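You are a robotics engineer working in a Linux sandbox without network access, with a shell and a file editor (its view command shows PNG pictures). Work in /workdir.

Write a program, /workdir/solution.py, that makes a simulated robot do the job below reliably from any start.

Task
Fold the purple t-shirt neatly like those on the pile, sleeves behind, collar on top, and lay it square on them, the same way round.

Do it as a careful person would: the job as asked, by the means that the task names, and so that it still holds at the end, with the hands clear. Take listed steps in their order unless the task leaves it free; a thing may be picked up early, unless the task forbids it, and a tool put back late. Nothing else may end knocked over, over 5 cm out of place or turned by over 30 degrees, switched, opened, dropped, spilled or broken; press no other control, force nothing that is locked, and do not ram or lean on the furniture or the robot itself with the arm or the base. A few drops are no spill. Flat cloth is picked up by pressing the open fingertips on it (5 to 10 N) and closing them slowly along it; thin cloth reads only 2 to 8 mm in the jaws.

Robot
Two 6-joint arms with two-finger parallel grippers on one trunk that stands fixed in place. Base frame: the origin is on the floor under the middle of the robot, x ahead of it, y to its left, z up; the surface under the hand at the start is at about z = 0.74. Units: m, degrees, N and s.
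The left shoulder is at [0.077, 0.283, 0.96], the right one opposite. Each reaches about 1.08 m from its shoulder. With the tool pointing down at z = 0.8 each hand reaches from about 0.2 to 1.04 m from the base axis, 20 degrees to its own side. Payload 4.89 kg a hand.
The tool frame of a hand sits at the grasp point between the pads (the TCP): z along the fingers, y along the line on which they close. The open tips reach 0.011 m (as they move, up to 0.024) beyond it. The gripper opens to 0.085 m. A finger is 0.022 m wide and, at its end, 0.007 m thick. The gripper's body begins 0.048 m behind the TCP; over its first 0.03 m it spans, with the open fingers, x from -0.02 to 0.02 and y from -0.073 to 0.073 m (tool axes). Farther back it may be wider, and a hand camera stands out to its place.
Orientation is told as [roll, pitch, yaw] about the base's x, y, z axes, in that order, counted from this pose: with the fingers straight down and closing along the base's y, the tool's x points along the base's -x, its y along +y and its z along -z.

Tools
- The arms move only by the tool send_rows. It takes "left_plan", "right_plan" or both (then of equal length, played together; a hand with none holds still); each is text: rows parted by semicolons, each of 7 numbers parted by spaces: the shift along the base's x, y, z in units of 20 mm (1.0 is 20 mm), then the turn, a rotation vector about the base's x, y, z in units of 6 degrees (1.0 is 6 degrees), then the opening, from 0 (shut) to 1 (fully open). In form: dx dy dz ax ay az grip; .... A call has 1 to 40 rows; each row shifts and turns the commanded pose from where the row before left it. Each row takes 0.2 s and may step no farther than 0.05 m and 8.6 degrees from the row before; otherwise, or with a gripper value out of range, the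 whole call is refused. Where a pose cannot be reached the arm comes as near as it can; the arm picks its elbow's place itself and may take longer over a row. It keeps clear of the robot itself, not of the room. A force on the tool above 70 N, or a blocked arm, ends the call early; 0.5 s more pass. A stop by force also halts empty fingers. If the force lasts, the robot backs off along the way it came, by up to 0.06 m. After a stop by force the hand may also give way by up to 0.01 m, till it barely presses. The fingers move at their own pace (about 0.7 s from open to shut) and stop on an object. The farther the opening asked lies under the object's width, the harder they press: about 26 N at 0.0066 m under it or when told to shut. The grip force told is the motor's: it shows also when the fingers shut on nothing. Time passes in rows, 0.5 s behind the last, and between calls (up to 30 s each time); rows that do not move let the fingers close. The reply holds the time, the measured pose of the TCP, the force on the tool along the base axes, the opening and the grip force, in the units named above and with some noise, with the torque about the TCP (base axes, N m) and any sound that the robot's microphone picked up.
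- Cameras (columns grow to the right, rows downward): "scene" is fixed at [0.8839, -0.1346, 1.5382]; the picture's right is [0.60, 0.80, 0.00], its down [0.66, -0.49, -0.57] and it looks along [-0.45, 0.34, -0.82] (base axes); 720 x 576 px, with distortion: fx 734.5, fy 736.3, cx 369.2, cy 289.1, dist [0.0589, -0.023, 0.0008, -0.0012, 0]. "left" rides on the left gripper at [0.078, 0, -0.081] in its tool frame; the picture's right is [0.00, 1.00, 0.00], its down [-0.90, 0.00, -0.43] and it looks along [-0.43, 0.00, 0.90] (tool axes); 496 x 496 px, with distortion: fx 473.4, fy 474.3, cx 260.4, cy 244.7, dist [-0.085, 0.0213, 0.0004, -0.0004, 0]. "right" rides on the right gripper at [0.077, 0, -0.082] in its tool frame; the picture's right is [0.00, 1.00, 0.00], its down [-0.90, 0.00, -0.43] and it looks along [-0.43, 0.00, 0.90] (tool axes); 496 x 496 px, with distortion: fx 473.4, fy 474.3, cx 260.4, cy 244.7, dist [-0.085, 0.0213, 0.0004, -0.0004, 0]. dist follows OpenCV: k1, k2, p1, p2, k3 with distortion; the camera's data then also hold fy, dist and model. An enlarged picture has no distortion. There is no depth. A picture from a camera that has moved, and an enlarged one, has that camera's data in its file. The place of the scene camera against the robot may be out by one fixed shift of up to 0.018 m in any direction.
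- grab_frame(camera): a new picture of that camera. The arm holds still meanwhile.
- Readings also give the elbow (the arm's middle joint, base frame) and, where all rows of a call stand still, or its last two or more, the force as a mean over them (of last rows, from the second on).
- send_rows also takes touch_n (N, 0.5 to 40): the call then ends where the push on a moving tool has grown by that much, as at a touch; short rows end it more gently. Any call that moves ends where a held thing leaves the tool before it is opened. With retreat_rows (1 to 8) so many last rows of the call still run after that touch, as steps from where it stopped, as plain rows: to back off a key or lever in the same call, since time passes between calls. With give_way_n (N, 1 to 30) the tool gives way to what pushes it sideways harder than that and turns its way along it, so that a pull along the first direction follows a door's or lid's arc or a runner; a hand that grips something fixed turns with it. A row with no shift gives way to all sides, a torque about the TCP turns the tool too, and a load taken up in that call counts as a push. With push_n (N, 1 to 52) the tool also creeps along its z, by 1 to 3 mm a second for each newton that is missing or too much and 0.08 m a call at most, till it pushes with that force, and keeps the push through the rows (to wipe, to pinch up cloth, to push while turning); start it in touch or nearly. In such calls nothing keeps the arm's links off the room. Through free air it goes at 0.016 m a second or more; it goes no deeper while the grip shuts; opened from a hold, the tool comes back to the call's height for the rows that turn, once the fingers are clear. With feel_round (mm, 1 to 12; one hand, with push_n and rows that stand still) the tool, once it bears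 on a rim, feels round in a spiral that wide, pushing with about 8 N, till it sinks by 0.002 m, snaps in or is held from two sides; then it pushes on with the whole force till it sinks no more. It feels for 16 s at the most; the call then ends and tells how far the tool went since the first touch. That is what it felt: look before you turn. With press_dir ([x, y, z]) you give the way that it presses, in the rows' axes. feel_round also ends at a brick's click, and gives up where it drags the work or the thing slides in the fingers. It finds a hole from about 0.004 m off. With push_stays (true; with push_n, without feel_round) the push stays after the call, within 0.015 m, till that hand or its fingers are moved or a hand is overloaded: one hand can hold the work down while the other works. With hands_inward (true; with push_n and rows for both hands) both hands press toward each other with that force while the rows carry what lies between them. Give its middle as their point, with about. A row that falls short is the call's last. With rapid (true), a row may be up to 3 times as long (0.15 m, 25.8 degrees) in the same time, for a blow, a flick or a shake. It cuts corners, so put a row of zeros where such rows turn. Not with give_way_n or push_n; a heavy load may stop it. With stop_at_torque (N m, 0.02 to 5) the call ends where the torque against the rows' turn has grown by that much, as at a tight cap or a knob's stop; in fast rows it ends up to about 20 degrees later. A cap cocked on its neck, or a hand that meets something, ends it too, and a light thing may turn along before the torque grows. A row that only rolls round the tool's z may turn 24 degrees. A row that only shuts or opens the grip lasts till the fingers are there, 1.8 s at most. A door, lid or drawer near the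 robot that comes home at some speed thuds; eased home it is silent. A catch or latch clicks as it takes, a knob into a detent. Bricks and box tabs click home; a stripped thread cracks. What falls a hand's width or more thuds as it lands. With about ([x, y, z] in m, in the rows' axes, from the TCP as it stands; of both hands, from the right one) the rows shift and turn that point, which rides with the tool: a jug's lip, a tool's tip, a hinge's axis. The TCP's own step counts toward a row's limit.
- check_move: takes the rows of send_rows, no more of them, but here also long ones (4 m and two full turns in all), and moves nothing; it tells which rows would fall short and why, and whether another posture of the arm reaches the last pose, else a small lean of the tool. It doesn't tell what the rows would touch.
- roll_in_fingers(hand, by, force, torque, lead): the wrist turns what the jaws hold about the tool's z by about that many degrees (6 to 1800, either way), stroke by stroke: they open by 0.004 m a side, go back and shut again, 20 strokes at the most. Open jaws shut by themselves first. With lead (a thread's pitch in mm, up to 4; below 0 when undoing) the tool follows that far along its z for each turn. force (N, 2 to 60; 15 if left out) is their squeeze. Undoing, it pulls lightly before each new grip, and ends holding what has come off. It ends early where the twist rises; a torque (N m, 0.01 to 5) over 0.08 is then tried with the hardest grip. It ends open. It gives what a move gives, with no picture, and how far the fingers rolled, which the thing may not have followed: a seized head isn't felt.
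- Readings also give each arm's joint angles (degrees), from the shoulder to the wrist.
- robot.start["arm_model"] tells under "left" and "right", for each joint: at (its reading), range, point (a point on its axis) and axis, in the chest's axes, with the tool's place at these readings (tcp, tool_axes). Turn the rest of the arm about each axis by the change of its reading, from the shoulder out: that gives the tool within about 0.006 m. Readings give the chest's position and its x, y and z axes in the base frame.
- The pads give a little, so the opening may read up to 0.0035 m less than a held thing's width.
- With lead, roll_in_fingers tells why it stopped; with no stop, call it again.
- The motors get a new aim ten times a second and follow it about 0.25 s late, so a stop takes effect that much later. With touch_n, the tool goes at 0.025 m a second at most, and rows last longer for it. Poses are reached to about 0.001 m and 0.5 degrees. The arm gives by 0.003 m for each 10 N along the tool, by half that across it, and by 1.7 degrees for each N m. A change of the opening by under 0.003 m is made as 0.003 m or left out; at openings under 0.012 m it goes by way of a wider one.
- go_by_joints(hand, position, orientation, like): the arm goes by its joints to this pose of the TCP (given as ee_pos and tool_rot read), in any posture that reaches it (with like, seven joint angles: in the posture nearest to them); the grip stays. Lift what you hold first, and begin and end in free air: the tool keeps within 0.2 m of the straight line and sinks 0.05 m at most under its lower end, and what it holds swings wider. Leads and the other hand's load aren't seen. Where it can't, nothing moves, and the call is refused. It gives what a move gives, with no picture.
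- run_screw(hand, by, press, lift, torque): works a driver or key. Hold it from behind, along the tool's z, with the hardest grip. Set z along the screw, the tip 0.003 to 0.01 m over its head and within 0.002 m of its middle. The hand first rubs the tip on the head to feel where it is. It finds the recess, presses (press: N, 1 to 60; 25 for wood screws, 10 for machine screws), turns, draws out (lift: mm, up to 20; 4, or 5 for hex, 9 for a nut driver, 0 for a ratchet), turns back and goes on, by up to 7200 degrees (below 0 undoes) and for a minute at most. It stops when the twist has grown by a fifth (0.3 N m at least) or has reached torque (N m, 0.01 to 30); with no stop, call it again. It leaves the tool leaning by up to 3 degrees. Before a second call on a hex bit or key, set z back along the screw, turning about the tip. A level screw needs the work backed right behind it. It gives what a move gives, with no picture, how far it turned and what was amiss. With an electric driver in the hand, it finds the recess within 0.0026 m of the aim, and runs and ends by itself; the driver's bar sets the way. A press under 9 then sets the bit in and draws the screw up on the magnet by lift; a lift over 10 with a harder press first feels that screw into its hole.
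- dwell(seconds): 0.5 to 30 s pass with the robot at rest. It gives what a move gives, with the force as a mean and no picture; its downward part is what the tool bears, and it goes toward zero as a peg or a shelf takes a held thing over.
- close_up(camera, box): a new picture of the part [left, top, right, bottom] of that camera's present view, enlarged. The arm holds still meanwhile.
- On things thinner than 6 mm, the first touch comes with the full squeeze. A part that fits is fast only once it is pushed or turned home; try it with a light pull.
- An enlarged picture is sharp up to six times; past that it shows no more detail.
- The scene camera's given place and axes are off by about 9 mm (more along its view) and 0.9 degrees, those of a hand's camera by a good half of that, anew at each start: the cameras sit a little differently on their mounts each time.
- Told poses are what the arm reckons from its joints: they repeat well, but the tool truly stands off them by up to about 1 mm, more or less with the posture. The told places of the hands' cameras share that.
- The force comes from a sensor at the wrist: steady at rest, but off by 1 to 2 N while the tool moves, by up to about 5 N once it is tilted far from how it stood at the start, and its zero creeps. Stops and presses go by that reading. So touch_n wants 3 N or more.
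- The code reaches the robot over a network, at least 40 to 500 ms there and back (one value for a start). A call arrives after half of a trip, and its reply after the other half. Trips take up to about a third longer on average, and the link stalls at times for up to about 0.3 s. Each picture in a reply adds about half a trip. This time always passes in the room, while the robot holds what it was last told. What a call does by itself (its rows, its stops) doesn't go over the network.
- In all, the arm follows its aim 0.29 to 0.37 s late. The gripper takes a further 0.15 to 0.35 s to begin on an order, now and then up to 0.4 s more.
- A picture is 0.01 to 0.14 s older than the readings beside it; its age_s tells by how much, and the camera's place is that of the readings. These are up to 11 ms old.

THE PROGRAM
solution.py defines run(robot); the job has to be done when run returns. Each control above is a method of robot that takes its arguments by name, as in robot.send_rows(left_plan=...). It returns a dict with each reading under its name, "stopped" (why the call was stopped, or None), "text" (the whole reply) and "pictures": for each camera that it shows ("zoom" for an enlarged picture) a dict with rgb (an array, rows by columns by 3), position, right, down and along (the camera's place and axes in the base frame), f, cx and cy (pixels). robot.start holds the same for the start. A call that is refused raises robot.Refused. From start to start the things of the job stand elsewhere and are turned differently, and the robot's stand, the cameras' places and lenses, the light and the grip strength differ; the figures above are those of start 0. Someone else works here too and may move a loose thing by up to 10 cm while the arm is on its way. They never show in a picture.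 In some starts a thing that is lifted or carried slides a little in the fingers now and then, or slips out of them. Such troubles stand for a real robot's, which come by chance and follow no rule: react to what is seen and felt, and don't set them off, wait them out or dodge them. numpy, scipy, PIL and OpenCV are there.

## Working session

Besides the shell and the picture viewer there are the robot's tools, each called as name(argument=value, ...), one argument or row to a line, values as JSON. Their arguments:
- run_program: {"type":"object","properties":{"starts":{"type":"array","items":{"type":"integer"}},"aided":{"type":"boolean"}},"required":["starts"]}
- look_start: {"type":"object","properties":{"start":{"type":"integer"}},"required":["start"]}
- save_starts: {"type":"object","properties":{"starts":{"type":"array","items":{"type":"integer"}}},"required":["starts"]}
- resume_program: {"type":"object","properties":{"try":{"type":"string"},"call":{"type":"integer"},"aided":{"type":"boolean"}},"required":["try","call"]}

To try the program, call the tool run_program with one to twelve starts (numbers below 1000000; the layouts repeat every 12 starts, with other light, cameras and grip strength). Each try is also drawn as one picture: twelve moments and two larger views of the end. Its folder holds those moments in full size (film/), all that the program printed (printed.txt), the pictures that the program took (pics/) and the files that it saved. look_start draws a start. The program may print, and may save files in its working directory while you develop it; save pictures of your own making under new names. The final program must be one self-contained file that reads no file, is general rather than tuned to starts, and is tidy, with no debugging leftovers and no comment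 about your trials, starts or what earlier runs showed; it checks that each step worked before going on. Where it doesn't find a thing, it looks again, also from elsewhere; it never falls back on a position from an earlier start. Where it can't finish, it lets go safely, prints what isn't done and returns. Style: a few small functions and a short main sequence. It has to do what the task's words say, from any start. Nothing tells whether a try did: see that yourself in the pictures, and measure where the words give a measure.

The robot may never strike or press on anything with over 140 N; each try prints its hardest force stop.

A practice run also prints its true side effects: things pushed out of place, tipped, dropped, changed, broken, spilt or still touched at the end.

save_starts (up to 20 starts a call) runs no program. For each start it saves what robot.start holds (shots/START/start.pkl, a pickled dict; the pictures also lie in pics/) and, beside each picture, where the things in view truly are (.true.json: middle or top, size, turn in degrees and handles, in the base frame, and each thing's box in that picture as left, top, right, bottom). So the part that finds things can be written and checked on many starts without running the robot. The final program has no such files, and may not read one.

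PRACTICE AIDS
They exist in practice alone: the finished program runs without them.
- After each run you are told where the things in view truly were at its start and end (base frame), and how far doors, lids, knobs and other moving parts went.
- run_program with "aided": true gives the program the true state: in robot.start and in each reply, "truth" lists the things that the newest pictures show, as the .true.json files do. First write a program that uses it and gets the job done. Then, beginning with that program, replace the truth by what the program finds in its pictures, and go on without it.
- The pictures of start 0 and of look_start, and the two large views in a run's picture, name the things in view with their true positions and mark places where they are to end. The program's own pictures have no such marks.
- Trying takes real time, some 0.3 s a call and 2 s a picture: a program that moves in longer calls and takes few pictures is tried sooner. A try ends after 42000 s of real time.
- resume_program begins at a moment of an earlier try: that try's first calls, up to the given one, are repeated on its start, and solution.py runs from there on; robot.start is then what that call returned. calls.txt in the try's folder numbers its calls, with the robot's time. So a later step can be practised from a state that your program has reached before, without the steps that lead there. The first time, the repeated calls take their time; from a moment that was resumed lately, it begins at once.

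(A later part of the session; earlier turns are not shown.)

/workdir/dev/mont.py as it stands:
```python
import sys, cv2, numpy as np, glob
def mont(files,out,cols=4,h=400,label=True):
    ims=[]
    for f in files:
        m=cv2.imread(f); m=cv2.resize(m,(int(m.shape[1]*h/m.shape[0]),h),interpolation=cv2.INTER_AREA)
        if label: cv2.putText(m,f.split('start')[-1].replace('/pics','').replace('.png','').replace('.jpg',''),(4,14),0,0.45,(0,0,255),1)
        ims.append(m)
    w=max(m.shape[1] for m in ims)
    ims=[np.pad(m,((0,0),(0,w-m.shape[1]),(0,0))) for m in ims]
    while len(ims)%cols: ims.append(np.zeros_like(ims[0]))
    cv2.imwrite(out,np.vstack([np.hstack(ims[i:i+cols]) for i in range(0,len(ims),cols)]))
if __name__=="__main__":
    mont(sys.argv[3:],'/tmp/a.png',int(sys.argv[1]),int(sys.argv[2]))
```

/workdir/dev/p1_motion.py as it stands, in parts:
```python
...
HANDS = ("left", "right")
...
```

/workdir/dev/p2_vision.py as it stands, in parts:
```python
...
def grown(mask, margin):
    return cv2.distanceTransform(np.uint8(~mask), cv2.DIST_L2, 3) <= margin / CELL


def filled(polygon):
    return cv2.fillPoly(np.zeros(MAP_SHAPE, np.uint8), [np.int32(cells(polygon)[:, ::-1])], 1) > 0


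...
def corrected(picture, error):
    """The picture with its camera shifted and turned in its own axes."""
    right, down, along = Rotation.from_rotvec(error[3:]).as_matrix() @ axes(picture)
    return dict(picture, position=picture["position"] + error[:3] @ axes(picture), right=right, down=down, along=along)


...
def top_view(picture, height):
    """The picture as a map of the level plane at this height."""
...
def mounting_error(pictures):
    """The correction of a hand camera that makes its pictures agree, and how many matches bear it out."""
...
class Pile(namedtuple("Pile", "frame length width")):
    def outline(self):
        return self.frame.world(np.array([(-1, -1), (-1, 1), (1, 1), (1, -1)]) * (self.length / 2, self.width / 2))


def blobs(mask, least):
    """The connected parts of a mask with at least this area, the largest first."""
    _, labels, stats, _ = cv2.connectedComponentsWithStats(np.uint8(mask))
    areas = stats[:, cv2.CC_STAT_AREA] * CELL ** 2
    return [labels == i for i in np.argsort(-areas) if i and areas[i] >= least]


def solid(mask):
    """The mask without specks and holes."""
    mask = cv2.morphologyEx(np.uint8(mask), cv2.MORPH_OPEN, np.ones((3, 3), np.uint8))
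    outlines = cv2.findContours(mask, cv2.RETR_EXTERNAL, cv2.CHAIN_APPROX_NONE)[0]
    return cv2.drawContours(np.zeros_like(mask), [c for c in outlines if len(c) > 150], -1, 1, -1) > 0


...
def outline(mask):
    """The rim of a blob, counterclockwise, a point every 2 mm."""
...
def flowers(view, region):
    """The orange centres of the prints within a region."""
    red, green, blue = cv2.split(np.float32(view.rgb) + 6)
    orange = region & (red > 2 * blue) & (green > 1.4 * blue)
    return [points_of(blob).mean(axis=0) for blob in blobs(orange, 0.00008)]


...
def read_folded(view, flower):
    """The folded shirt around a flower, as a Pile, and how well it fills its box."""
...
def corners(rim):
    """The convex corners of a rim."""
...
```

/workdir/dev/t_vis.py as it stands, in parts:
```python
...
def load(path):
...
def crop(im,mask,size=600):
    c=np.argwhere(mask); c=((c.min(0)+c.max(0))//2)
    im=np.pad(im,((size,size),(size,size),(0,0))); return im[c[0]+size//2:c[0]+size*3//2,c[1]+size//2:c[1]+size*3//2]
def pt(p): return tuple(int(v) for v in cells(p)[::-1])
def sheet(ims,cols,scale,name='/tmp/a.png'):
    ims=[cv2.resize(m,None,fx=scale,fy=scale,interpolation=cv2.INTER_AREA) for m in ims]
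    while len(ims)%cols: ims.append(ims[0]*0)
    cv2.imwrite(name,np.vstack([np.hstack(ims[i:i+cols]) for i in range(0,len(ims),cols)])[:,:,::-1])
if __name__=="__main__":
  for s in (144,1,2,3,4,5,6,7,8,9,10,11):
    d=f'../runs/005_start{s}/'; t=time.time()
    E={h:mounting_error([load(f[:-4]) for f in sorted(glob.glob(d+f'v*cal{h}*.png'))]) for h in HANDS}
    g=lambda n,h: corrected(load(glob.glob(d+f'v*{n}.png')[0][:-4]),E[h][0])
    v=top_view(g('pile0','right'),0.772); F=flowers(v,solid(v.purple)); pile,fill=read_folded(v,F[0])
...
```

View /workdir/start0/pics/000_scene.png

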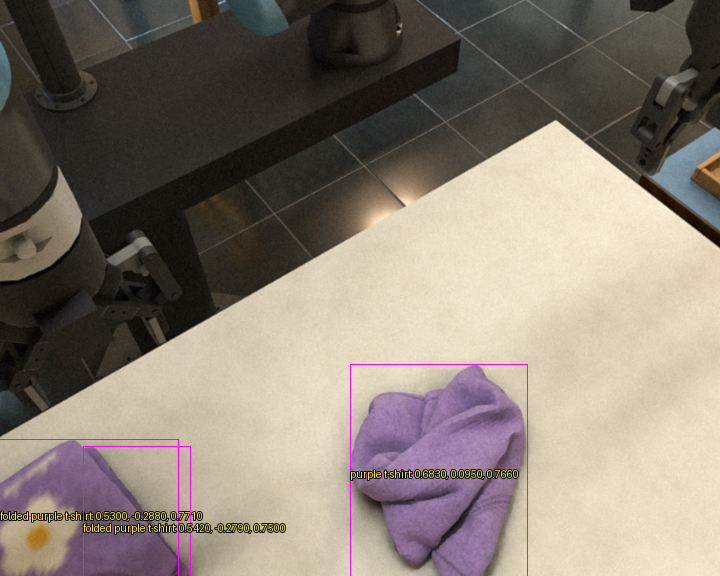

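```bash
cd /workdir; ls runs/004_start12 runs/004_start12/film runs/005_start1; python3 dev/mont.py 4 400 runs/004_start12/v*flat*.png runs/004_start48/v*flat*.png runs/004_start84/v*flat*.png runs/005_start1/v*pile*.png; python3 - <<'E'
import json,glob
for s in (144,1,2,3,4,5,6,7,8,9,10,11):
    T=json.load(open(f'/workdir/runs/005_start{s}/truth.json'))
    print(s,[(t['name'][:14],[round(v,2) for v in t['centre']],t.get('yaw')) for t in T])
E
```

```text
runs/004_start12:
calls.txt
film
film.png
log.txt
pics
printed.txt
solution.py
v006_hang.json
v006_hang.png
v010_flat1.json
v010_flat1.png
v015_hang.json
v015_hang.png
v019_flat2.json
v019_flat2.png

runs/004_start12/film:
00_0s.png
01_14s.png
02_18s.png
03_26s.png
04_33s.png
05_43s.png
06_43s.png
07_48s.png
08_48s.png
09_53s.png
10_60s.png
11_60s.png

runs/005_start1:
calls.txt
film
film.png
log.txt
pics
printed.txt
solution.py
truth.json
v002_survL.json
v002_survL.png
v003_survR.json
v003_survR.png
v006_calleft0.json
v006_calleft0.png
v008_calleft1.json
v008_calleft1.png
v010_calleft2.json
v010_calleft2.png
v012_calleft3.json
v012_calleft3.png
v014_calleft4.json
v014_calleft4.png
v017_calright0.json
v017_calright0.png
v019_calright1.json
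v019_calright1.png
v021_calright2.json
v021_calright2.png
v023_calright3.json
v023_calright3.png
v025_calright4.json
v025_calright4.png
v027_pile0.json
v027_pile0.png
v029_pile1.json
v029_pile1.png
v043_close.json
v043_close.png
144 [('purple t-shirt', [0.68, 0.1, 0.77], None), ('folded purple ', [0.53, -0.29, 0.77], -84.0), ('folded purple ', [0.54, -0.28, 0.75], -86.0)]
1 [('purple t-shirt', [0.75, 0.12, 0.77], None), ('folded purple ', [0.78, -0.17, 0.77], -57.0), ('folded purple ', [0.79, -0.16, 0.75], -60.0)]
2 [('purple t-shirt', [0.57, -0.03, 0.77], None), ('folded purple ', [0.52, -0.26, 0.77], -109.0), ('folded purple ', [0.53, -0.26, 0.75], -112.0)]
3 [('purple t-shirt', [0.67, 0.03, 0.77], None), ('folded purple ', [0.63, -0.25, 0.77], -87.0), ('folded purple ', [0.64, -0.24, 0.75], -89.0)]
4 [('purple t-shirt', [0.6, 0.04, 0.77], None), ('folded purple ', [0.57, -0.24, 0.77], -83.0), ('folded purple ', [0.58, -0.23, 0.75], -86.0)]
5 [('purple t-shirt', [0.59, -0.31, 0.77], None), ('folded purple ', [0.51, -0.6, 0.77], -100.0), ('folded purple ', [0.52, -0.6, 0.75], -103.0)]
6 [('purple t-shirt', [0.66, 0.13, 0.77], None), ('folded purple ', [0.57, -0.23, 0.77], -103.0), ('folded purple ', [0.58, -0.23, 0.75], -106.0)]
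7 [('purple t-shirt', [0.68, 0.13, 0.77], None), ('folded purple ', [0.59, -0.36, 0.77], -66.0), ('folded purple ', [0.6, -0.36, 0.75], -69.0)]
8 [('purple t-shirt', [0.48, -0.04, 0.77], None), ('folded purple ', [0.38, -0.37, 0.77], -114.0), ('folded purple ', [0.39, -0.36, 0.75], -116.0)]
9 [('purple t-shirt', [0.68, 0.07, 0.77], None), ('folded purple ', [0.58, -0.19, 0.77], -56.0), ('folded purple ', [0.58, -0.18, 0.75], -58.0)]
10 [('purple t-shirt', [0.59, 0.09, 0.77], None), ('folded purple ', [0.51, -0.3, 0.77], -87.0), ('folded purple ', [0.52, -0.29, 0.75], -90.0)]
11 [('purple t-shirt', [0.64, -0.04, 0.77], None), ('folded purple ', [0.62, -0.32, 0.77], -80.0), ('folded purple ', [0.63, -0.31, 0.75], -83.0), ('peg bowl', [0.94, -0.6, 0.77], 90.0)]
```

View /tmp/a.png

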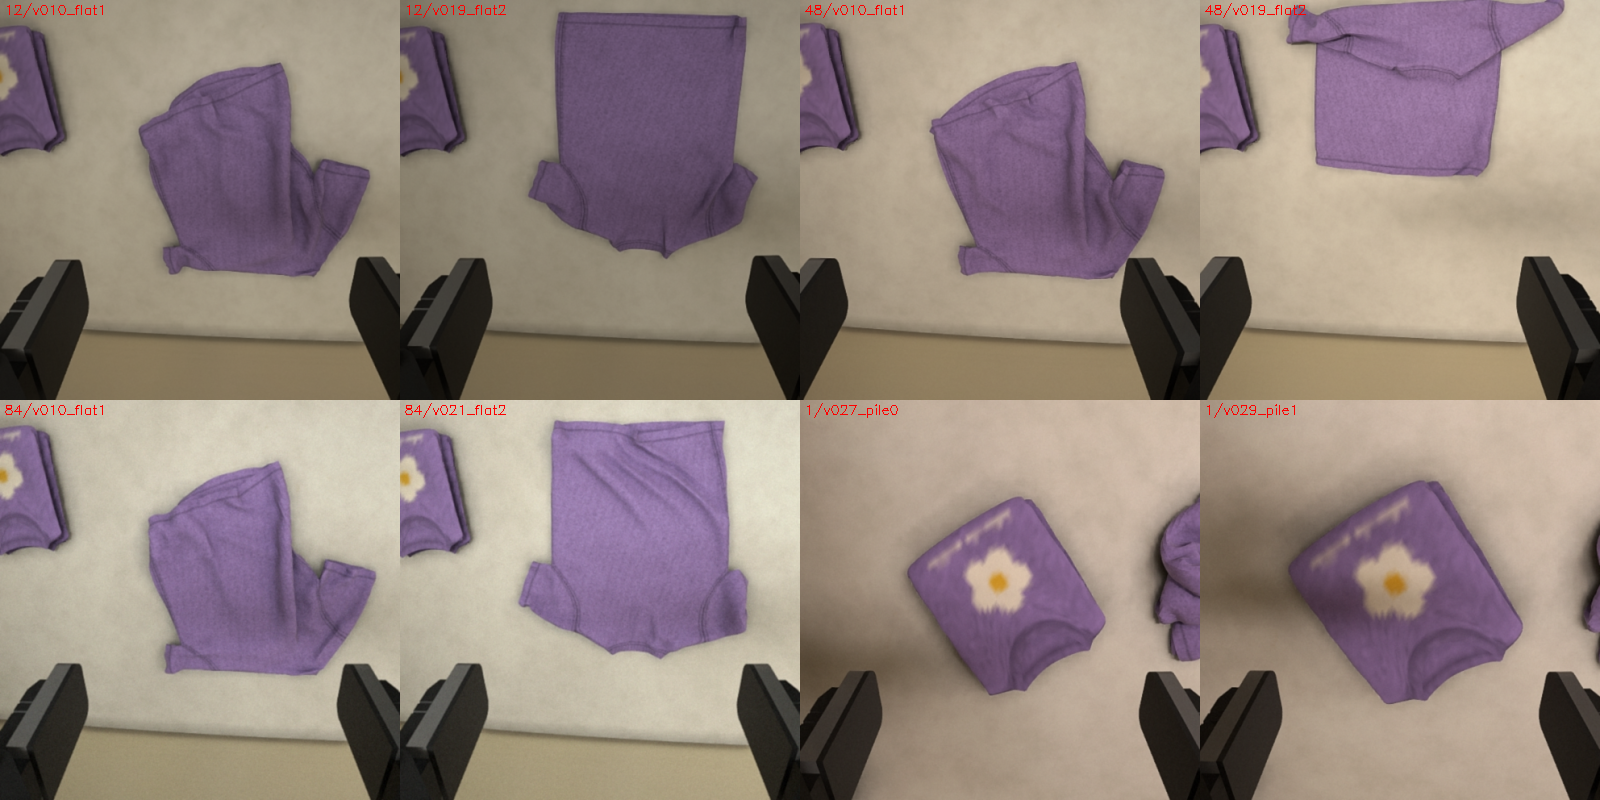

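```bash
cd /workdir; cat dev/e5.py; cut -c1-330 runs/006_start0/log.txt | head -50; cut -c1-260 runs/004_start12/log.txt
```

```text
def run(robot):
    g=Rig(robot)
    g.move(left=[((0.5,0.42,0.9),ori(0),0.45),((0.5,0.42,0.775),)])
    def test(name,rows,**kw):
        g.move(left=((0.5,0.42,0.7625),ori(0),0.45),hold=3)
        t=g.state["clock"]; r=robot.send_rows(left_plan=";".join(rows),**kw); g.state.update(r)
        print(name,round(r["clock"]-t,1),r["left_gripper_width"],r["left_ee_pos"][2],r["left_wrist_force"][2],r["left_grip_force"])
        g.move(left=((0.5,0.42,0.775),ori(0),0.45),hold=3)
    G=(0.34,0.22,0.11,0)
    test("still",[f"0 0 0 0 0 0 {x}" for x in G])
    test("single",["0 0 0 0 0 0 0"])
    for d in (0.03,0.06,0.12,0.25):
        test(f"shift{d}",[f"0 {d} 0 0 0 0 {x}" for x in G])
    test("turn.1",[f"0 0 0 0 0 0.1 {x}" for x in G])
    test("turn.25",[f"0 0 0 0 0 0.25 {x}" for x in G])
    test("shift.12+2",[f"0 0.12 0 0 0 0 {x}" for x in G]+["0 0 0 0 0 0 0"]*2)
    test("push",[f"0 0.12 0 0 0 0 {x}" for x in G],push_n=7)
    test("push2",["0 0 0 0 0 0 0.45"]*2+[f"0 0.12 0 0 0 0 {x}" for x in G]+["0 0 0 0 0 0 0"]*2,push_n=7)
    for w in (0.25,0.35,0.6,0.8,0):
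        g.move(left=((0.5,0.42,0.772),ori(0),w),hold=3)
        g.move(left=((0.5,0.42,0.74),),touch_n=4); r=robot.dwell(seconds=0.5); g.state.update(r)
        print("contact",w,r["left_gripper_width"],r["left_ee_pos"][2],r["left_mean force"][2])
        g.move(left=((0.5,0.42,0.775),))
    for t in (20,40):
        g.move(left=((0.5,0.42,0.78),ori(0,-t),0.45),hold=3)
        g.move(left=((0.5,0.42,0.74),),touch_n=4); r=robot.dwell(seconds=0.5); g.state.update(r)
        print("pitch",t,r["left_ee_pos"][2],r["left_mean force"][2])
        g.move(left=((0.5,0.42,0.78),))
    g.move(left=((0.5,0.42,0.9),ori(0),0.45))
    for w in (1,0.45,0):
        g.move(left=(None,None,w),hold=2); g.look("left",f"w{w}")
[1 rows9 t=2.6 real=4] l: [0.5, 0.42, 0.775] [0, 0, 0] F=[-0.3, -0.2, 0.4] w=0.0381 r: [0.539, -0.153, 1.056] [0, 0, 0] F=[0.6, -0.2, -0.1] w=0.0851
[2 rows4 t=4.2 real=6] l: [0.5, 0.42, 0.763] [0, 0, 0] F=[0.4, -0.4, 1.8] w=0.0381 r: [0.539, -0.153, 1.056] [0, 0, 0] F=[0.3, 0.0, -0.1] w=0.0851
[3 rows4 t=13.0 real=20] l: [0.5, 0.42, 0.773] [0, 0, 0] F=[-0.2, 0.0, -0.3] w=0.0381 r: [0.539, -0.153, 1.056] [0, 0, 0] F=[0.4, 0.1, -0.3] w=0.0851
[4 rows4 t=14.6 real=22] l: [0.5, 0.42, 0.763] [0, 0, 0] F=[0.2, -0.3, 0.6] w=0.0381 r: [0.539, -0.153, 1.056] [0, 0, 0] F=[0.5, 0.2, -0.3] w=0.0851
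[5 rows4 t=17.7 real=27] l: [0.5, 0.42, 0.773] [0, 0, 0] F=[0.0, -0.2, -0.5] w=0.0381 r: [0.539, -0.153, 1.056] [0, 0, 0] F=[0.2, 0.3, -0.1] w=0.0851
[6 rows4 t=19.3 real=30] l: [0.5, 0.42, 0.763] [0, 0, 0] F=[0.2, -0.7, 1.1] w=0.0381 r: [0.539, -0.153, 1.056] [0, 0, 0] F=[0.5, 0.2, 0.0] w=0.0851
[7 rows4 t=28.6 real=47] l: [0.5, 0.421, 0.773] [0, 0, 0] F=[-0.1, -0.2, -0.5] w=0.0381 r: [0.539, -0.153, 1.056] [0, 0, 0] F=[0.3, 0.4, 0.0] w=0.0851
[8 rows4 t=30.2 real=49] l: [0.5, 0.42, 0.763] [0, 0, 0] F=[0.2, -0.3, 0.6] w=0.0381 r: [0.539, -0.153, 1.056] [0, 0, 0] F=[0.2, 0.0, 0.3] w=0.0851
[9 rows4 t=33.4 real=54] l: [0.5, 0.421, 0.774] [0, 0, 0] F=[-0.1, 0.3, -0.4] w=0.0381 r: [0.539, -0.153, 1.056] [0, 0, 0] F=[0.3, 0.3, 0.0] w=0.0851
[10 rows4 t=35.0 real=57] l: [0.5, 0.421, 0.763] [0, 0, 0] F=[0.3, 0.0, 2.1] w=0.0381 r: [0.539, -0.153, 1.056] [0, 0, 0] F=[0.2, 0.0, 0.0] w=0.0851
[11 rows4 t=38.2 real=62] l: [0.5, 0.421, 0.773] [0, 0, 0] F=[0.0, -0.1, -0.1] w=0.0381 r: [0.539, -0.153, 1.056] [0, 0, 0] F=[0.1, 0.3, 0.1] w=0.0851
[12 rows4 t=39.9 real=65] l: [0.5, 0.42, 0.763] [0, 0, 0] F=[0.3, -0.4, 0.2] w=0.0381 r: [0.539, -0.153, 1.056] [0, 0, 0] F=[0.0, 0.4, 0.0] w=0.0851
[13 rows4 t=43.2 real=71] l: [0.5, 0.42, 0.774] [0, 0, 0] F=[0.2, 0.0, -0.1] w=0.0381 r: [0.539, -0.153, 1.056] [0, 0, 0] F=[0.2, 0.6, -0.1] w=0.0851
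[14 rows4 t=44.8 real=73] l: [0.5, 0.419, 0.763] [0, 0, 0] F=[-0.1, -0.1, 1.4] w=0.0381 r: [0.539, -0.153, 1.056] [0, 0, 0] F=[0.4, -0.2, 0.1] w=0.0851
[15 rows4 t=48.0 real=79] l: [0.5, 0.421, 0.774] [0, 0, 0] F=[0.2, -0.4, -0.4] w=0.0381 r: [0.539, -0.153, 1.056] [0, 0, 0] F=[0.2, 0.1, -0.1] w=0.0851
[16 rows4 t=49.6 real=82] l: [0.5, 0.42, 0.763] [0, 0, 0] F=[0.4, -0.1, 0.9] w=0.0381 r: [0.539, -0.153, 1.056] [0, 0, 0] F=[0.4, -0.2, -0.3] w=0.0851
[17 rows4 t=52.9 real=87] l: [0.5, 0.42, 0.773] [0, 0, 0] F=[0.1, -0.5, -0.5] w=0.0381 r: [0.539, -0.153, 1.056] [0, 0, 0] F=[0.0, -0.2, 0.0] w=0.0851
[18 rows4 t=54.5 real=90] l: [0.5, 0.42, 0.763] [0, 0, 0] F=[0.2, -0.4, 1.0] w=0.0381 r: [0.539, -0.153, 1.056] [0, 0, 0] F=[0.1, 0.3, -0.1] w=0.0851
[19 rows4 t=58.1 real=96] l: [0.5, 0.421, 0.773] [0, 0, 0] F=[0.0, -0.3, -0.6] w=0.0381 r: [0.539, -0.153, 1.056] [0, 0, 0] F=[0.3, 0.0, 0.1] w=0.0851
[20 rows4 t=59.7 real=98] l: [0.5, 0.42, 0.763] [0, 0, 0] F=[0.1, -0.3, 0.8] w=0.0381 r: [0.539, -0.153, 1.056] [0, 0, 0] F=[0.2, 0.3, -0.2] w=0.0851
[21 rows4 t=62.9 real=104] l: [0.499, 0.42, 0.774] [0, 0, 0] F=[0.3, -0.3, -0.3] w=0.0381 r: [0.539, -0.153, 1.056] [0, 0, 0] F=[0.0, -0.3, 0.1] w=0.0851
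[22 rows4 t=64.6 real=107] l: [0.5, 0.42, 0.763] [0, 0, 0] F=[0.1, -0.2, 0.7] w=0.0381 r: [0.539, -0.153, 1.056] [0, 0, 0] F=[0.0, 0.0, -0.1] w=0.0851
[23 rows4 t=68.7 real=114] l: [0.5, 0.422, 0.772] [0, 0, 0] F=[0.1, 0.0, -0.5] w=0.0381 r: [0.539, -0.153, 1.056] [0, 0, 0] F=[0.3, 0.4, 0.1] w=0.0851
[24 rows4 t=70.3 real=117] l: [0.5, 0.42, 0.772] [0, 0, 0] F=[-0.4, 0.1, -0.2] w=0.0207 r: [0.539, -0.153, 1.056] [0, 0, 0] F=[0.3, 0.5, 0.1] w=0.0851
[25 rows1 t=71.8 real=120] l: [0.5, 0.419, 0.764] [0, 0, 0] F=[0.3, -0.2, 1.7] w=0.0207 r: [0.539, -0.153, 1.056] [0, 0, 0] F=[0.0, -0.1, -0.1] w=0.0851 stopped in row 1 (left hand): the force on the tool changed by as much as was asked; the commanded pose now lies on the row's line, as far along as the tool got
[26 rows1 t=74.0 real=123] l: [0.5, 0.421, 0.774] [0, 0, 0] F=[-0.2, -0.6, 0.0] w=0.0207 r: [0.539, -0.153, 1.056] [0, 0, 0] F=[-0.1, 0.4, 0.0] w=0.0851
[27 rows4 t=75.6 real=126] l: [0.5, 0.42, 0.773] [0, 0, 0] F=[0.1, 0.0, 0.6] w=0.03 r: [0.539, -0.153, 1.056] [0, 0, 0] F=[0.1, 0.2, -0.1] w=0.0851
[28 rows1 t=77.1 real=129] l: [0.5, 0.42, 0.764] [0, 0, 0] F=[0.5, -0.6, 0.5] w=0.03 r: [0.539, -0.153, 1.056] [0, 0, 0] F=[0.0, 0.0, 0.0] w=0.0851 stopped in row 1 (left hand): the force on the tool changed by as much as was asked; the commanded pose now lies on the row's line, as far along as the tool got
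[29 rows1 t=79.3 real=132] l: [0.5, 0.42, 0.775] [0, 0, 0] F=[-0.2, -0.5, -0.2] w=0.03 r: [0.539, -0.153, 1.056] [0, 0, 0] F=[0.4, -0.3, -0.3] w=0.0851
[30 rows4 t=80.9 real=135] l: [0.5, 0.421, 0.772] [0, 0, 0] F=[-0.1, -0.6, 0.6] w=0.0507 r: [0.539, -0.153, 1.056] [0, 0, 0] F=[0.6, -0.3, 0.3] w=0.0851
[31 rows1 t=82.5 real=138] l: [0.5, 0.421, 0.761] [0, 0, 0] F=[0.2, -0.9, 1.2] w=0.0507 r: [0.539, -0.153, 1.056] [0, 0, 0] F=[-0.1, -0.2, -0.2] w=0.0851 stopped in row 1 (left hand): the force on the tool changed by as much as was asked; the commanded pose now lies on the row's line, as far along as the tool got
[32 rows1 t=84.7 real=142] l: [0.5, 0.42, 0.774] [0, 0, 0] F=[0.2, -0.5, -0.5] w=0.0507 r: [0.539, -0.153, 1.056] [0, 0, 0] F=[-0.1, -0.1, 0.0] w=0.0851
[33 rows4 t=86.3 real=145] l: [0.5, 0.42, 0.773] [0, 0, 0] F=[0.3, -0.3, 0.3] w=0.0681 r: [0.539, -0.153, 1.056] [0, 0, 0] F=[0.0, 0.0, -0.2] w=0.0851
[34 rows1 t=88.0 real=148] l: [0.5, 0.419, 0.757] [0, 0, 0] F=[-0.3, -0.2, 1.9] w=0.0681 r: [0.539, -0.153, 1.056] [0, 0, 0] F=[0.0, -0.3, -0.1] w=0.0851 stopped in row 1 (left hand): the force on the tool changed by as much as was asked; the commanded pose now lies on the row's line, as far along as the tool got
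[35 rows1 t=90.2 real=152] l: [0.5, 0.42, 0.775] [0, 0, 0] F=[-0.2, -0.1, -0.4] w=0.0681 r: [0.539, -0.153, 1.056] [0, 0, 0] F=[-0.1, 0.0, 0.1] w=0.0851
[36 rows4 t=92.4 real=157] l: [0.5, 0.42, 0.772] [0, 0, 0] F=[0.2, -0.2, 0.2] w=0.0 r: [0.539, -0.153, 1.056] [0, 0, 0] F=[0.2, 0.2, 0.0] w=0.0851
[37 rows1 t=93.9 real=161] l: [0.5, 0.421, 0.764] [0, 0, 0] F=[0.0, -0.3, 0.6] w=0.0 r: [0.539, -0.153, 1.056] [0, 0, 0] F=[0.3, 0.0, -0.2] w=0.0851 stopped in row 1 (left hand): the force on the tool changed by as much as was asked; the commanded pose now lies on the row's line, as far along as the tool got
[38 rows1 t=96.1 real=165] l: [0.5, 0.419, 0.775] [0, 0, 0] F=[-0.3, -0.3, -0.3] w=0.0 r: [0.539, -0.153, 1.056] [0, 0, 0] F=[0.0, -0.1, 0.0] w=0.0851
[39 rows6 t=98.1 real=169] l: [0.501, 0.421, 0.78] [0, -20, 0] F=[0.1, 1.3, 0.5] w=0.0385 r: [0.539, -0.153, 1.056] [0, 0, 0] F=[0.1, 0.3, 0.1] w=0.0851
[40 rows1 t=99.9 real=173] l: [0.5, 0.42, 0.765] [0, -20, 0] F=[0.4, 1.4, 1.5] w=0.0385 r: [0.539, -0.153, 1.056] [0, 0, 0] F=[0.4, 0.4, 0.0] w=0.0851 stopped in row 1 (left hand): the force on the tool changed by as much as was asked; the commanded pose now lies on the row's line, as far along as the tool got
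[41 rows1 t=102.0 real=178] l: [0.499, 0.42, 0.78] [0, -20, 0] F=[-0.3, 1.3, 0.0] w=0.0385 r: [0.539, -0.153, 1.056] [0, 0, 0] F=[0.4, -0.2, 0.0] w=0.0851
[42 rows6 t=104.0 real=182] l: [0.5, 0.42, 0.78] [0, -40, 0] F=[-0.1, 2.0, 0.5] w=0.0385 r: [0.539, -0.153, 1.056] [0, 0, 0] F=[-0.3, 0.0, -0.2] w=0.0851
[43 rows1 t=105.8 real=186] l: [0.5, 0.42, 0.764] [0, -40, 0] F=[0.4, 2.8, 2.4] w=0.0385 r: [0.539, -0.153, 1.056] [0, 0, 0] F=[-0.1, 0.3, -0.1] w=0.0851 stopped in row 1 (left hand): the force on the tool changed by as much as was asked; the commanded pose now lies on the row's line, as far along as the tool got
[44 rows1 t=107.9 real=190] l: [0.5, 0.42, 0.779] [0, -40, 0] F=[0.1, 2.3, -0.2] w=0.0385 r: [0.539, -0.153, 1.056] [0, 0, 0] F=[0.1, 0.4, 0.2] w=0.0851
[45 rows5 t=109.8 real=193] l: [0.5, 0.42, 0.901] [0, 0, 0] F=[0.0, -0.4, -0.4] w=0.0385 r: [0.539, -0.153, 1.056] [0, 0, 0] F=[0.0, -0.2, 0.3] w=0.0851
[46 rows3 t=111.8 real=197] l: [0.5, 0.42, 0.9] [0, 0, 0] F=[0.0, -0.5, 0.0] w=0.0851 r: [0.539, -0.153, 1.056] [0, 0, 0] F=[0.1, 0.3, -0.1] w=0.0851
[47 look left w1 real=198] None
[48 rows3 t=113.5 real=201] l: [0.5, 0.42, 0.9] [0, 0, 0] F=[-0.3, -0.3, 0.0] w=0.0389 r: [0.539, -0.153, 1.056] [0, 0, 0] F=[0.5, -0.1, 0.2] w=0.0851
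[49 look left w0.45 real=201] None
[50 rows3 t=115.2 real=205] l: [0.5, 0.42, 0.9] [0, 0, 0] F=[0.0, -0.5, -0.1] w=0.0 r: [0.539, -0.153, 1.056] [0, 0, 0] F=[0.4, -0.3, 0.0] w=0.0851
[1 rows6 t=2.0 real=4] l: [0.598, 0.19, 0.87] [0, 0, 45] F=[-0.4, -0.1, -0.5] w=0.038 r: [0.583, -0.22, 1.007] [0, 0, 0] F=[-0.6, -0.2, 0.0] w=0.0852
[2 rows8 t=4.3 real=9] l: [0.599, 0.19, 0.87] [0, 0, 45] F=[-0.3, 0.4, -0.6] w=0.038 r: [0.774, 0.04, 0.87] [0, 0, 0] F=[-0.1, 0.2, 0.3] w=0.0384
[3 rows10 t=13.8 real=442] l: [0.599, 0.19, 0.768] [0, 0, 45] F=[-0.6, -0.8, 7.0] w=0.0024 r: [0.776, 0.04, 0.768] [0, 0, 0] F=[0.2, 1.1, 6.1] w=0.0072
[4 rows12 t=17.0 real=572] l: [0.598, 0.276, 1.217] [0, 0, 0] F=[-0.9, -0.5, -1.3] w=0.002 r: [0.6, 0.024, 1.217] [0, 0, 0] F=[0.7, 0.9, -0.1] w=0.0068
[5 rows2 t=18.4 real=618] l: [0.598, 0.285, 1.216] [0, 0, 0] F=[-1.1, -2.0, -0.3] w=0.002 r: [0.6, 0.014, 1.218] [0, 0, 0] F=[0.4, 2.0, 0.1] w=0.0068 stopped in row 1 (left hand): the force on the tool changed by as much as was asked; the commanded pose now li
[6 look scene hang real=622] {'own_corners': [[0.559, -0.047, 0.943], [0.556, 0.148, 0.816], [0.581, 0.289, 0.986], [0.593, 0.014, 1.191]], 'neck': [0.619, 0.25, 1.179], 'lies_open': 0.15}
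[7 rows20 t=23.4 real=770] l: [0.86, 0.285, 0.775] [0, 0, 0] F=[-1.3, -2.4, -0.4] w=0.002 r: [0.86, 0.015, 0.774] [1, -2, 0] F=[-0.3, 2.4, 1.4] w=0.0068
[8 rows7 t=25.5 real=811] l: [0.88, 0.286, 0.875] [0, 0, 0] F=[-0.8, -0.7, -0.8] w=0.042 r: [0.882, 0.014, 0.874] [4, -8, 0] F=[0.5, 1.2, 0.9] w=0.0428
[9 rows13 t=29.1 real=819] l: [0.58, 0.15, 1.33] [-6, 8, -2] F=[-0.1, 0.0, -0.5] w=0.0852 r: [0.449, -0.3, 1.1] [0, 0, 0] F=[0.4, 0.3, 0.4] w=0.0852
[10 look left flat1 real=820] {'own_corners': [[0.599, -0.041, 0.751], [0.493, 0.198, 0.744], [0.686, 0.37, 0.752], [0.849, 0.005, 0.742]], 'neck': [0.867, 0.246, 0.742], 'lies_open': 0.76}
[11 rows15 t=33.0 real=828] l: [0.493, 0.199, 0.87] [0, 0, 24] F=[-0.3, 0.0, -0.2] w=0.0384 r: [0.599, -0.042, 0.87] [0, 0, 24] F=[-0.3, 0.4, 0.9] w=0.038
[12 rows10 t=42.6 real=1057] l: [0.494, 0.198, 0.766] [0, 0, 24] F=[-0.3, -0.5, 2.7] w=0.0028 r: [0.599, -0.041, 0.767] [0, 0, 24] F=[0.2, 0.2, 3.2] w=0.0032
[13 rows12 t=45.7 real=1131] l: [0.599, 0.271, 1.218] [0, 0, 0] F=[-0.6, -0.7, -1.6] w=0.0028 r: [0.6, 0.029, 1.219] [0, 0, 0] F=[-0.9, 0.1, 0.1] w=0.0032
[14 rows2 t=47.9 real=1185] l: [0.6, 0.298, 1.218] [0, 0, 0] F=[-0.7, -2.3, -1.5] w=0.0028 r: [0.6, 0.001, 1.219] [0, 0, 0] F=[-0.3, 2.5, 0.8] w=0.0032 stopped in row 1 (right hand): the force on the tool changed by as much as was asked; the commanded pose now
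[15 look scene hang real=1189] {'own_corners': [[0.595, 0.001, 1.204], [0.602, 0.299, 1.197], [0.577, 0.283, 0.852], [0.629, -0.062, 0.892]], 'neck': [0.624, 0.142, 0.801], 'lies_open': 0.15}
[16 rows23 t=53.5 real=1325] l: [0.418, 0.298, 0.774] [0, 0, 0] F=[-0.6, -3.2, -0.3] w=0.0028 r: [0.418, -0.0, 0.774] [0, 0, 0] F=[0.5, 3.3, 0.7] w=0.0032
[17 rows7 t=55.6 real=1355] l: [0.399, 0.298, 0.874] [0, 0, 0] F=[-1.0, 0.0, -0.8] w=0.0428 r: [0.399, 0.0, 0.875] [0, 0, 0] F=[-0.2, 0.1, 0.0] w=0.0432
[18 rows17 t=60.0 real=1364] l: [0.58, 0.15, 1.33] [-6, 9, -1] F=[-0.7, -0.4, -0.4] w=0.0832 r: [0.45, -0.3, 1.101] [0, 0, 0] F=[-0.1, 0.3, 0.4] w=0.0832
[19 look left flat2 real=1365] {'own_corners': [[0.406, 0.016, 0.746], [0.419, 0.305, 0.748], [0.72, 0.297, 0.741], [0.722, -0.049, 0.741]], 'neck': [0.833, 0.156, 0.742], 'lies_open': 0.91}
```

```bash
cd /workdir/dev; cat > t_heap.py <<'E'
exec(open('t_vis.py').read().split('if __name__')[0])
import pickle,os
ims=[]
for s in (144,1,2,3,4,5,6,7,8,9,10,11):
    d=f'../runs/005_start{s}/'
    if not os.path.exists(d+'E.pkl'):
        pickle.dump({h:mounting_error([load(f[:-4]) for f in sorted(glob.glob(d+f'v*cal{h}*.png'))])[0] for h in HANDS},open(d+'E.pkl','wb'))
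    E=pickle.load(open(d+'E.pkl','rb'))
    g=lambda n,h: corrected(load(glob.glob(d+f'v*{n}.png')[0][:-4]),E[h])
    v=top_view(g('pile0','right'),0.772); F=flowers(v,solid(v.purple)); pile,fill=read_folded(v,F[0])
    v=top_view(g('calleft0','left'),0.755)
    sh=blobs(solid(v.purple&~grown(filled(pile.outline()),0.022)),0.01)[0]
    rim=outline(sh); im=v.rgb.copy(); C=corners(rim)
    for c in C:
        cv2.circle(im,pt(c.place),5,(255,0,0),2); cv2.putText(im,'%d'%c.angle,pt(c.place),0,0.7,(0,0,0),2)
    sc=lambda p: np.linalg.norm(p[0].place-p[1].place)-0.001*(p[0].angle+p[1].angle)
    P=sorted(itertools.combinations(C,2),key=sc,reverse=True)
    cv2.line(im,pt(P[0][0].place),pt(P[0][1].place),(0,255,0),2)
    print(s,[round(sc(p),3) for p in P[:3]],np.round([P[0][0].place,P[0][1].place],3).tolist())
    ims.append(crop(im,sh,400)[::-1,::-1])
sheet(ims,4,0.9)
E
python3 t_heap.py
```

```text
144 [np.float64(0.078), np.float64(0.054), np.float64(0.009)] [[0.799, 0.032], [0.603, 0.21]]
1 [np.float64(0.078), np.float64(0.054), np.float64(0.009)] [[0.87, 0.075], [0.652, 0.227]]
2 [np.float64(0.077), np.float64(0.055), np.float64(0.01)] [[0.638, -0.144], [0.55, 0.105]]
3 [np.float64(0.075), np.float64(0.052), np.float64(0.011)] [[0.73, -0.089], [0.668, 0.17]]
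4 [np.float64(0.076), np.float64(0.048), np.float64(0.01)] [[0.708, -0.037], [0.547, 0.171]]
5 [np.float64(0.081), np.float64(0.053), np.float64(0.016)] [[0.697, -0.378], [0.513, -0.184]]
6 [np.float64(0.075), np.float64(0.052), np.float64(0.009)] [[0.708, 0.006], [0.666, 0.268]]
7 [np.float64(0.076), np.float64(0.053), np.float64(0.008)] [[0.785, 0.053], [0.619, 0.26]]
8 [np.float64(0.073), np.float64(0.048), np.float64(0.009)] [[0.558, -0.149], [0.469, 0.099]]
9 [np.float64(0.074), np.float64(0.053), np.float64(0.008)] [[0.758, -0.035], [0.646, 0.204]]
10 [np.float64(0.08), np.float64(0.054), np.float64(0.009)] [[0.689, 0.001], [0.546, 0.224]]
11 [np.float64(0.081), np.float64(0.056), np.float64(0.01)] [[0.754, -0.104], [0.556, 0.075]]
```

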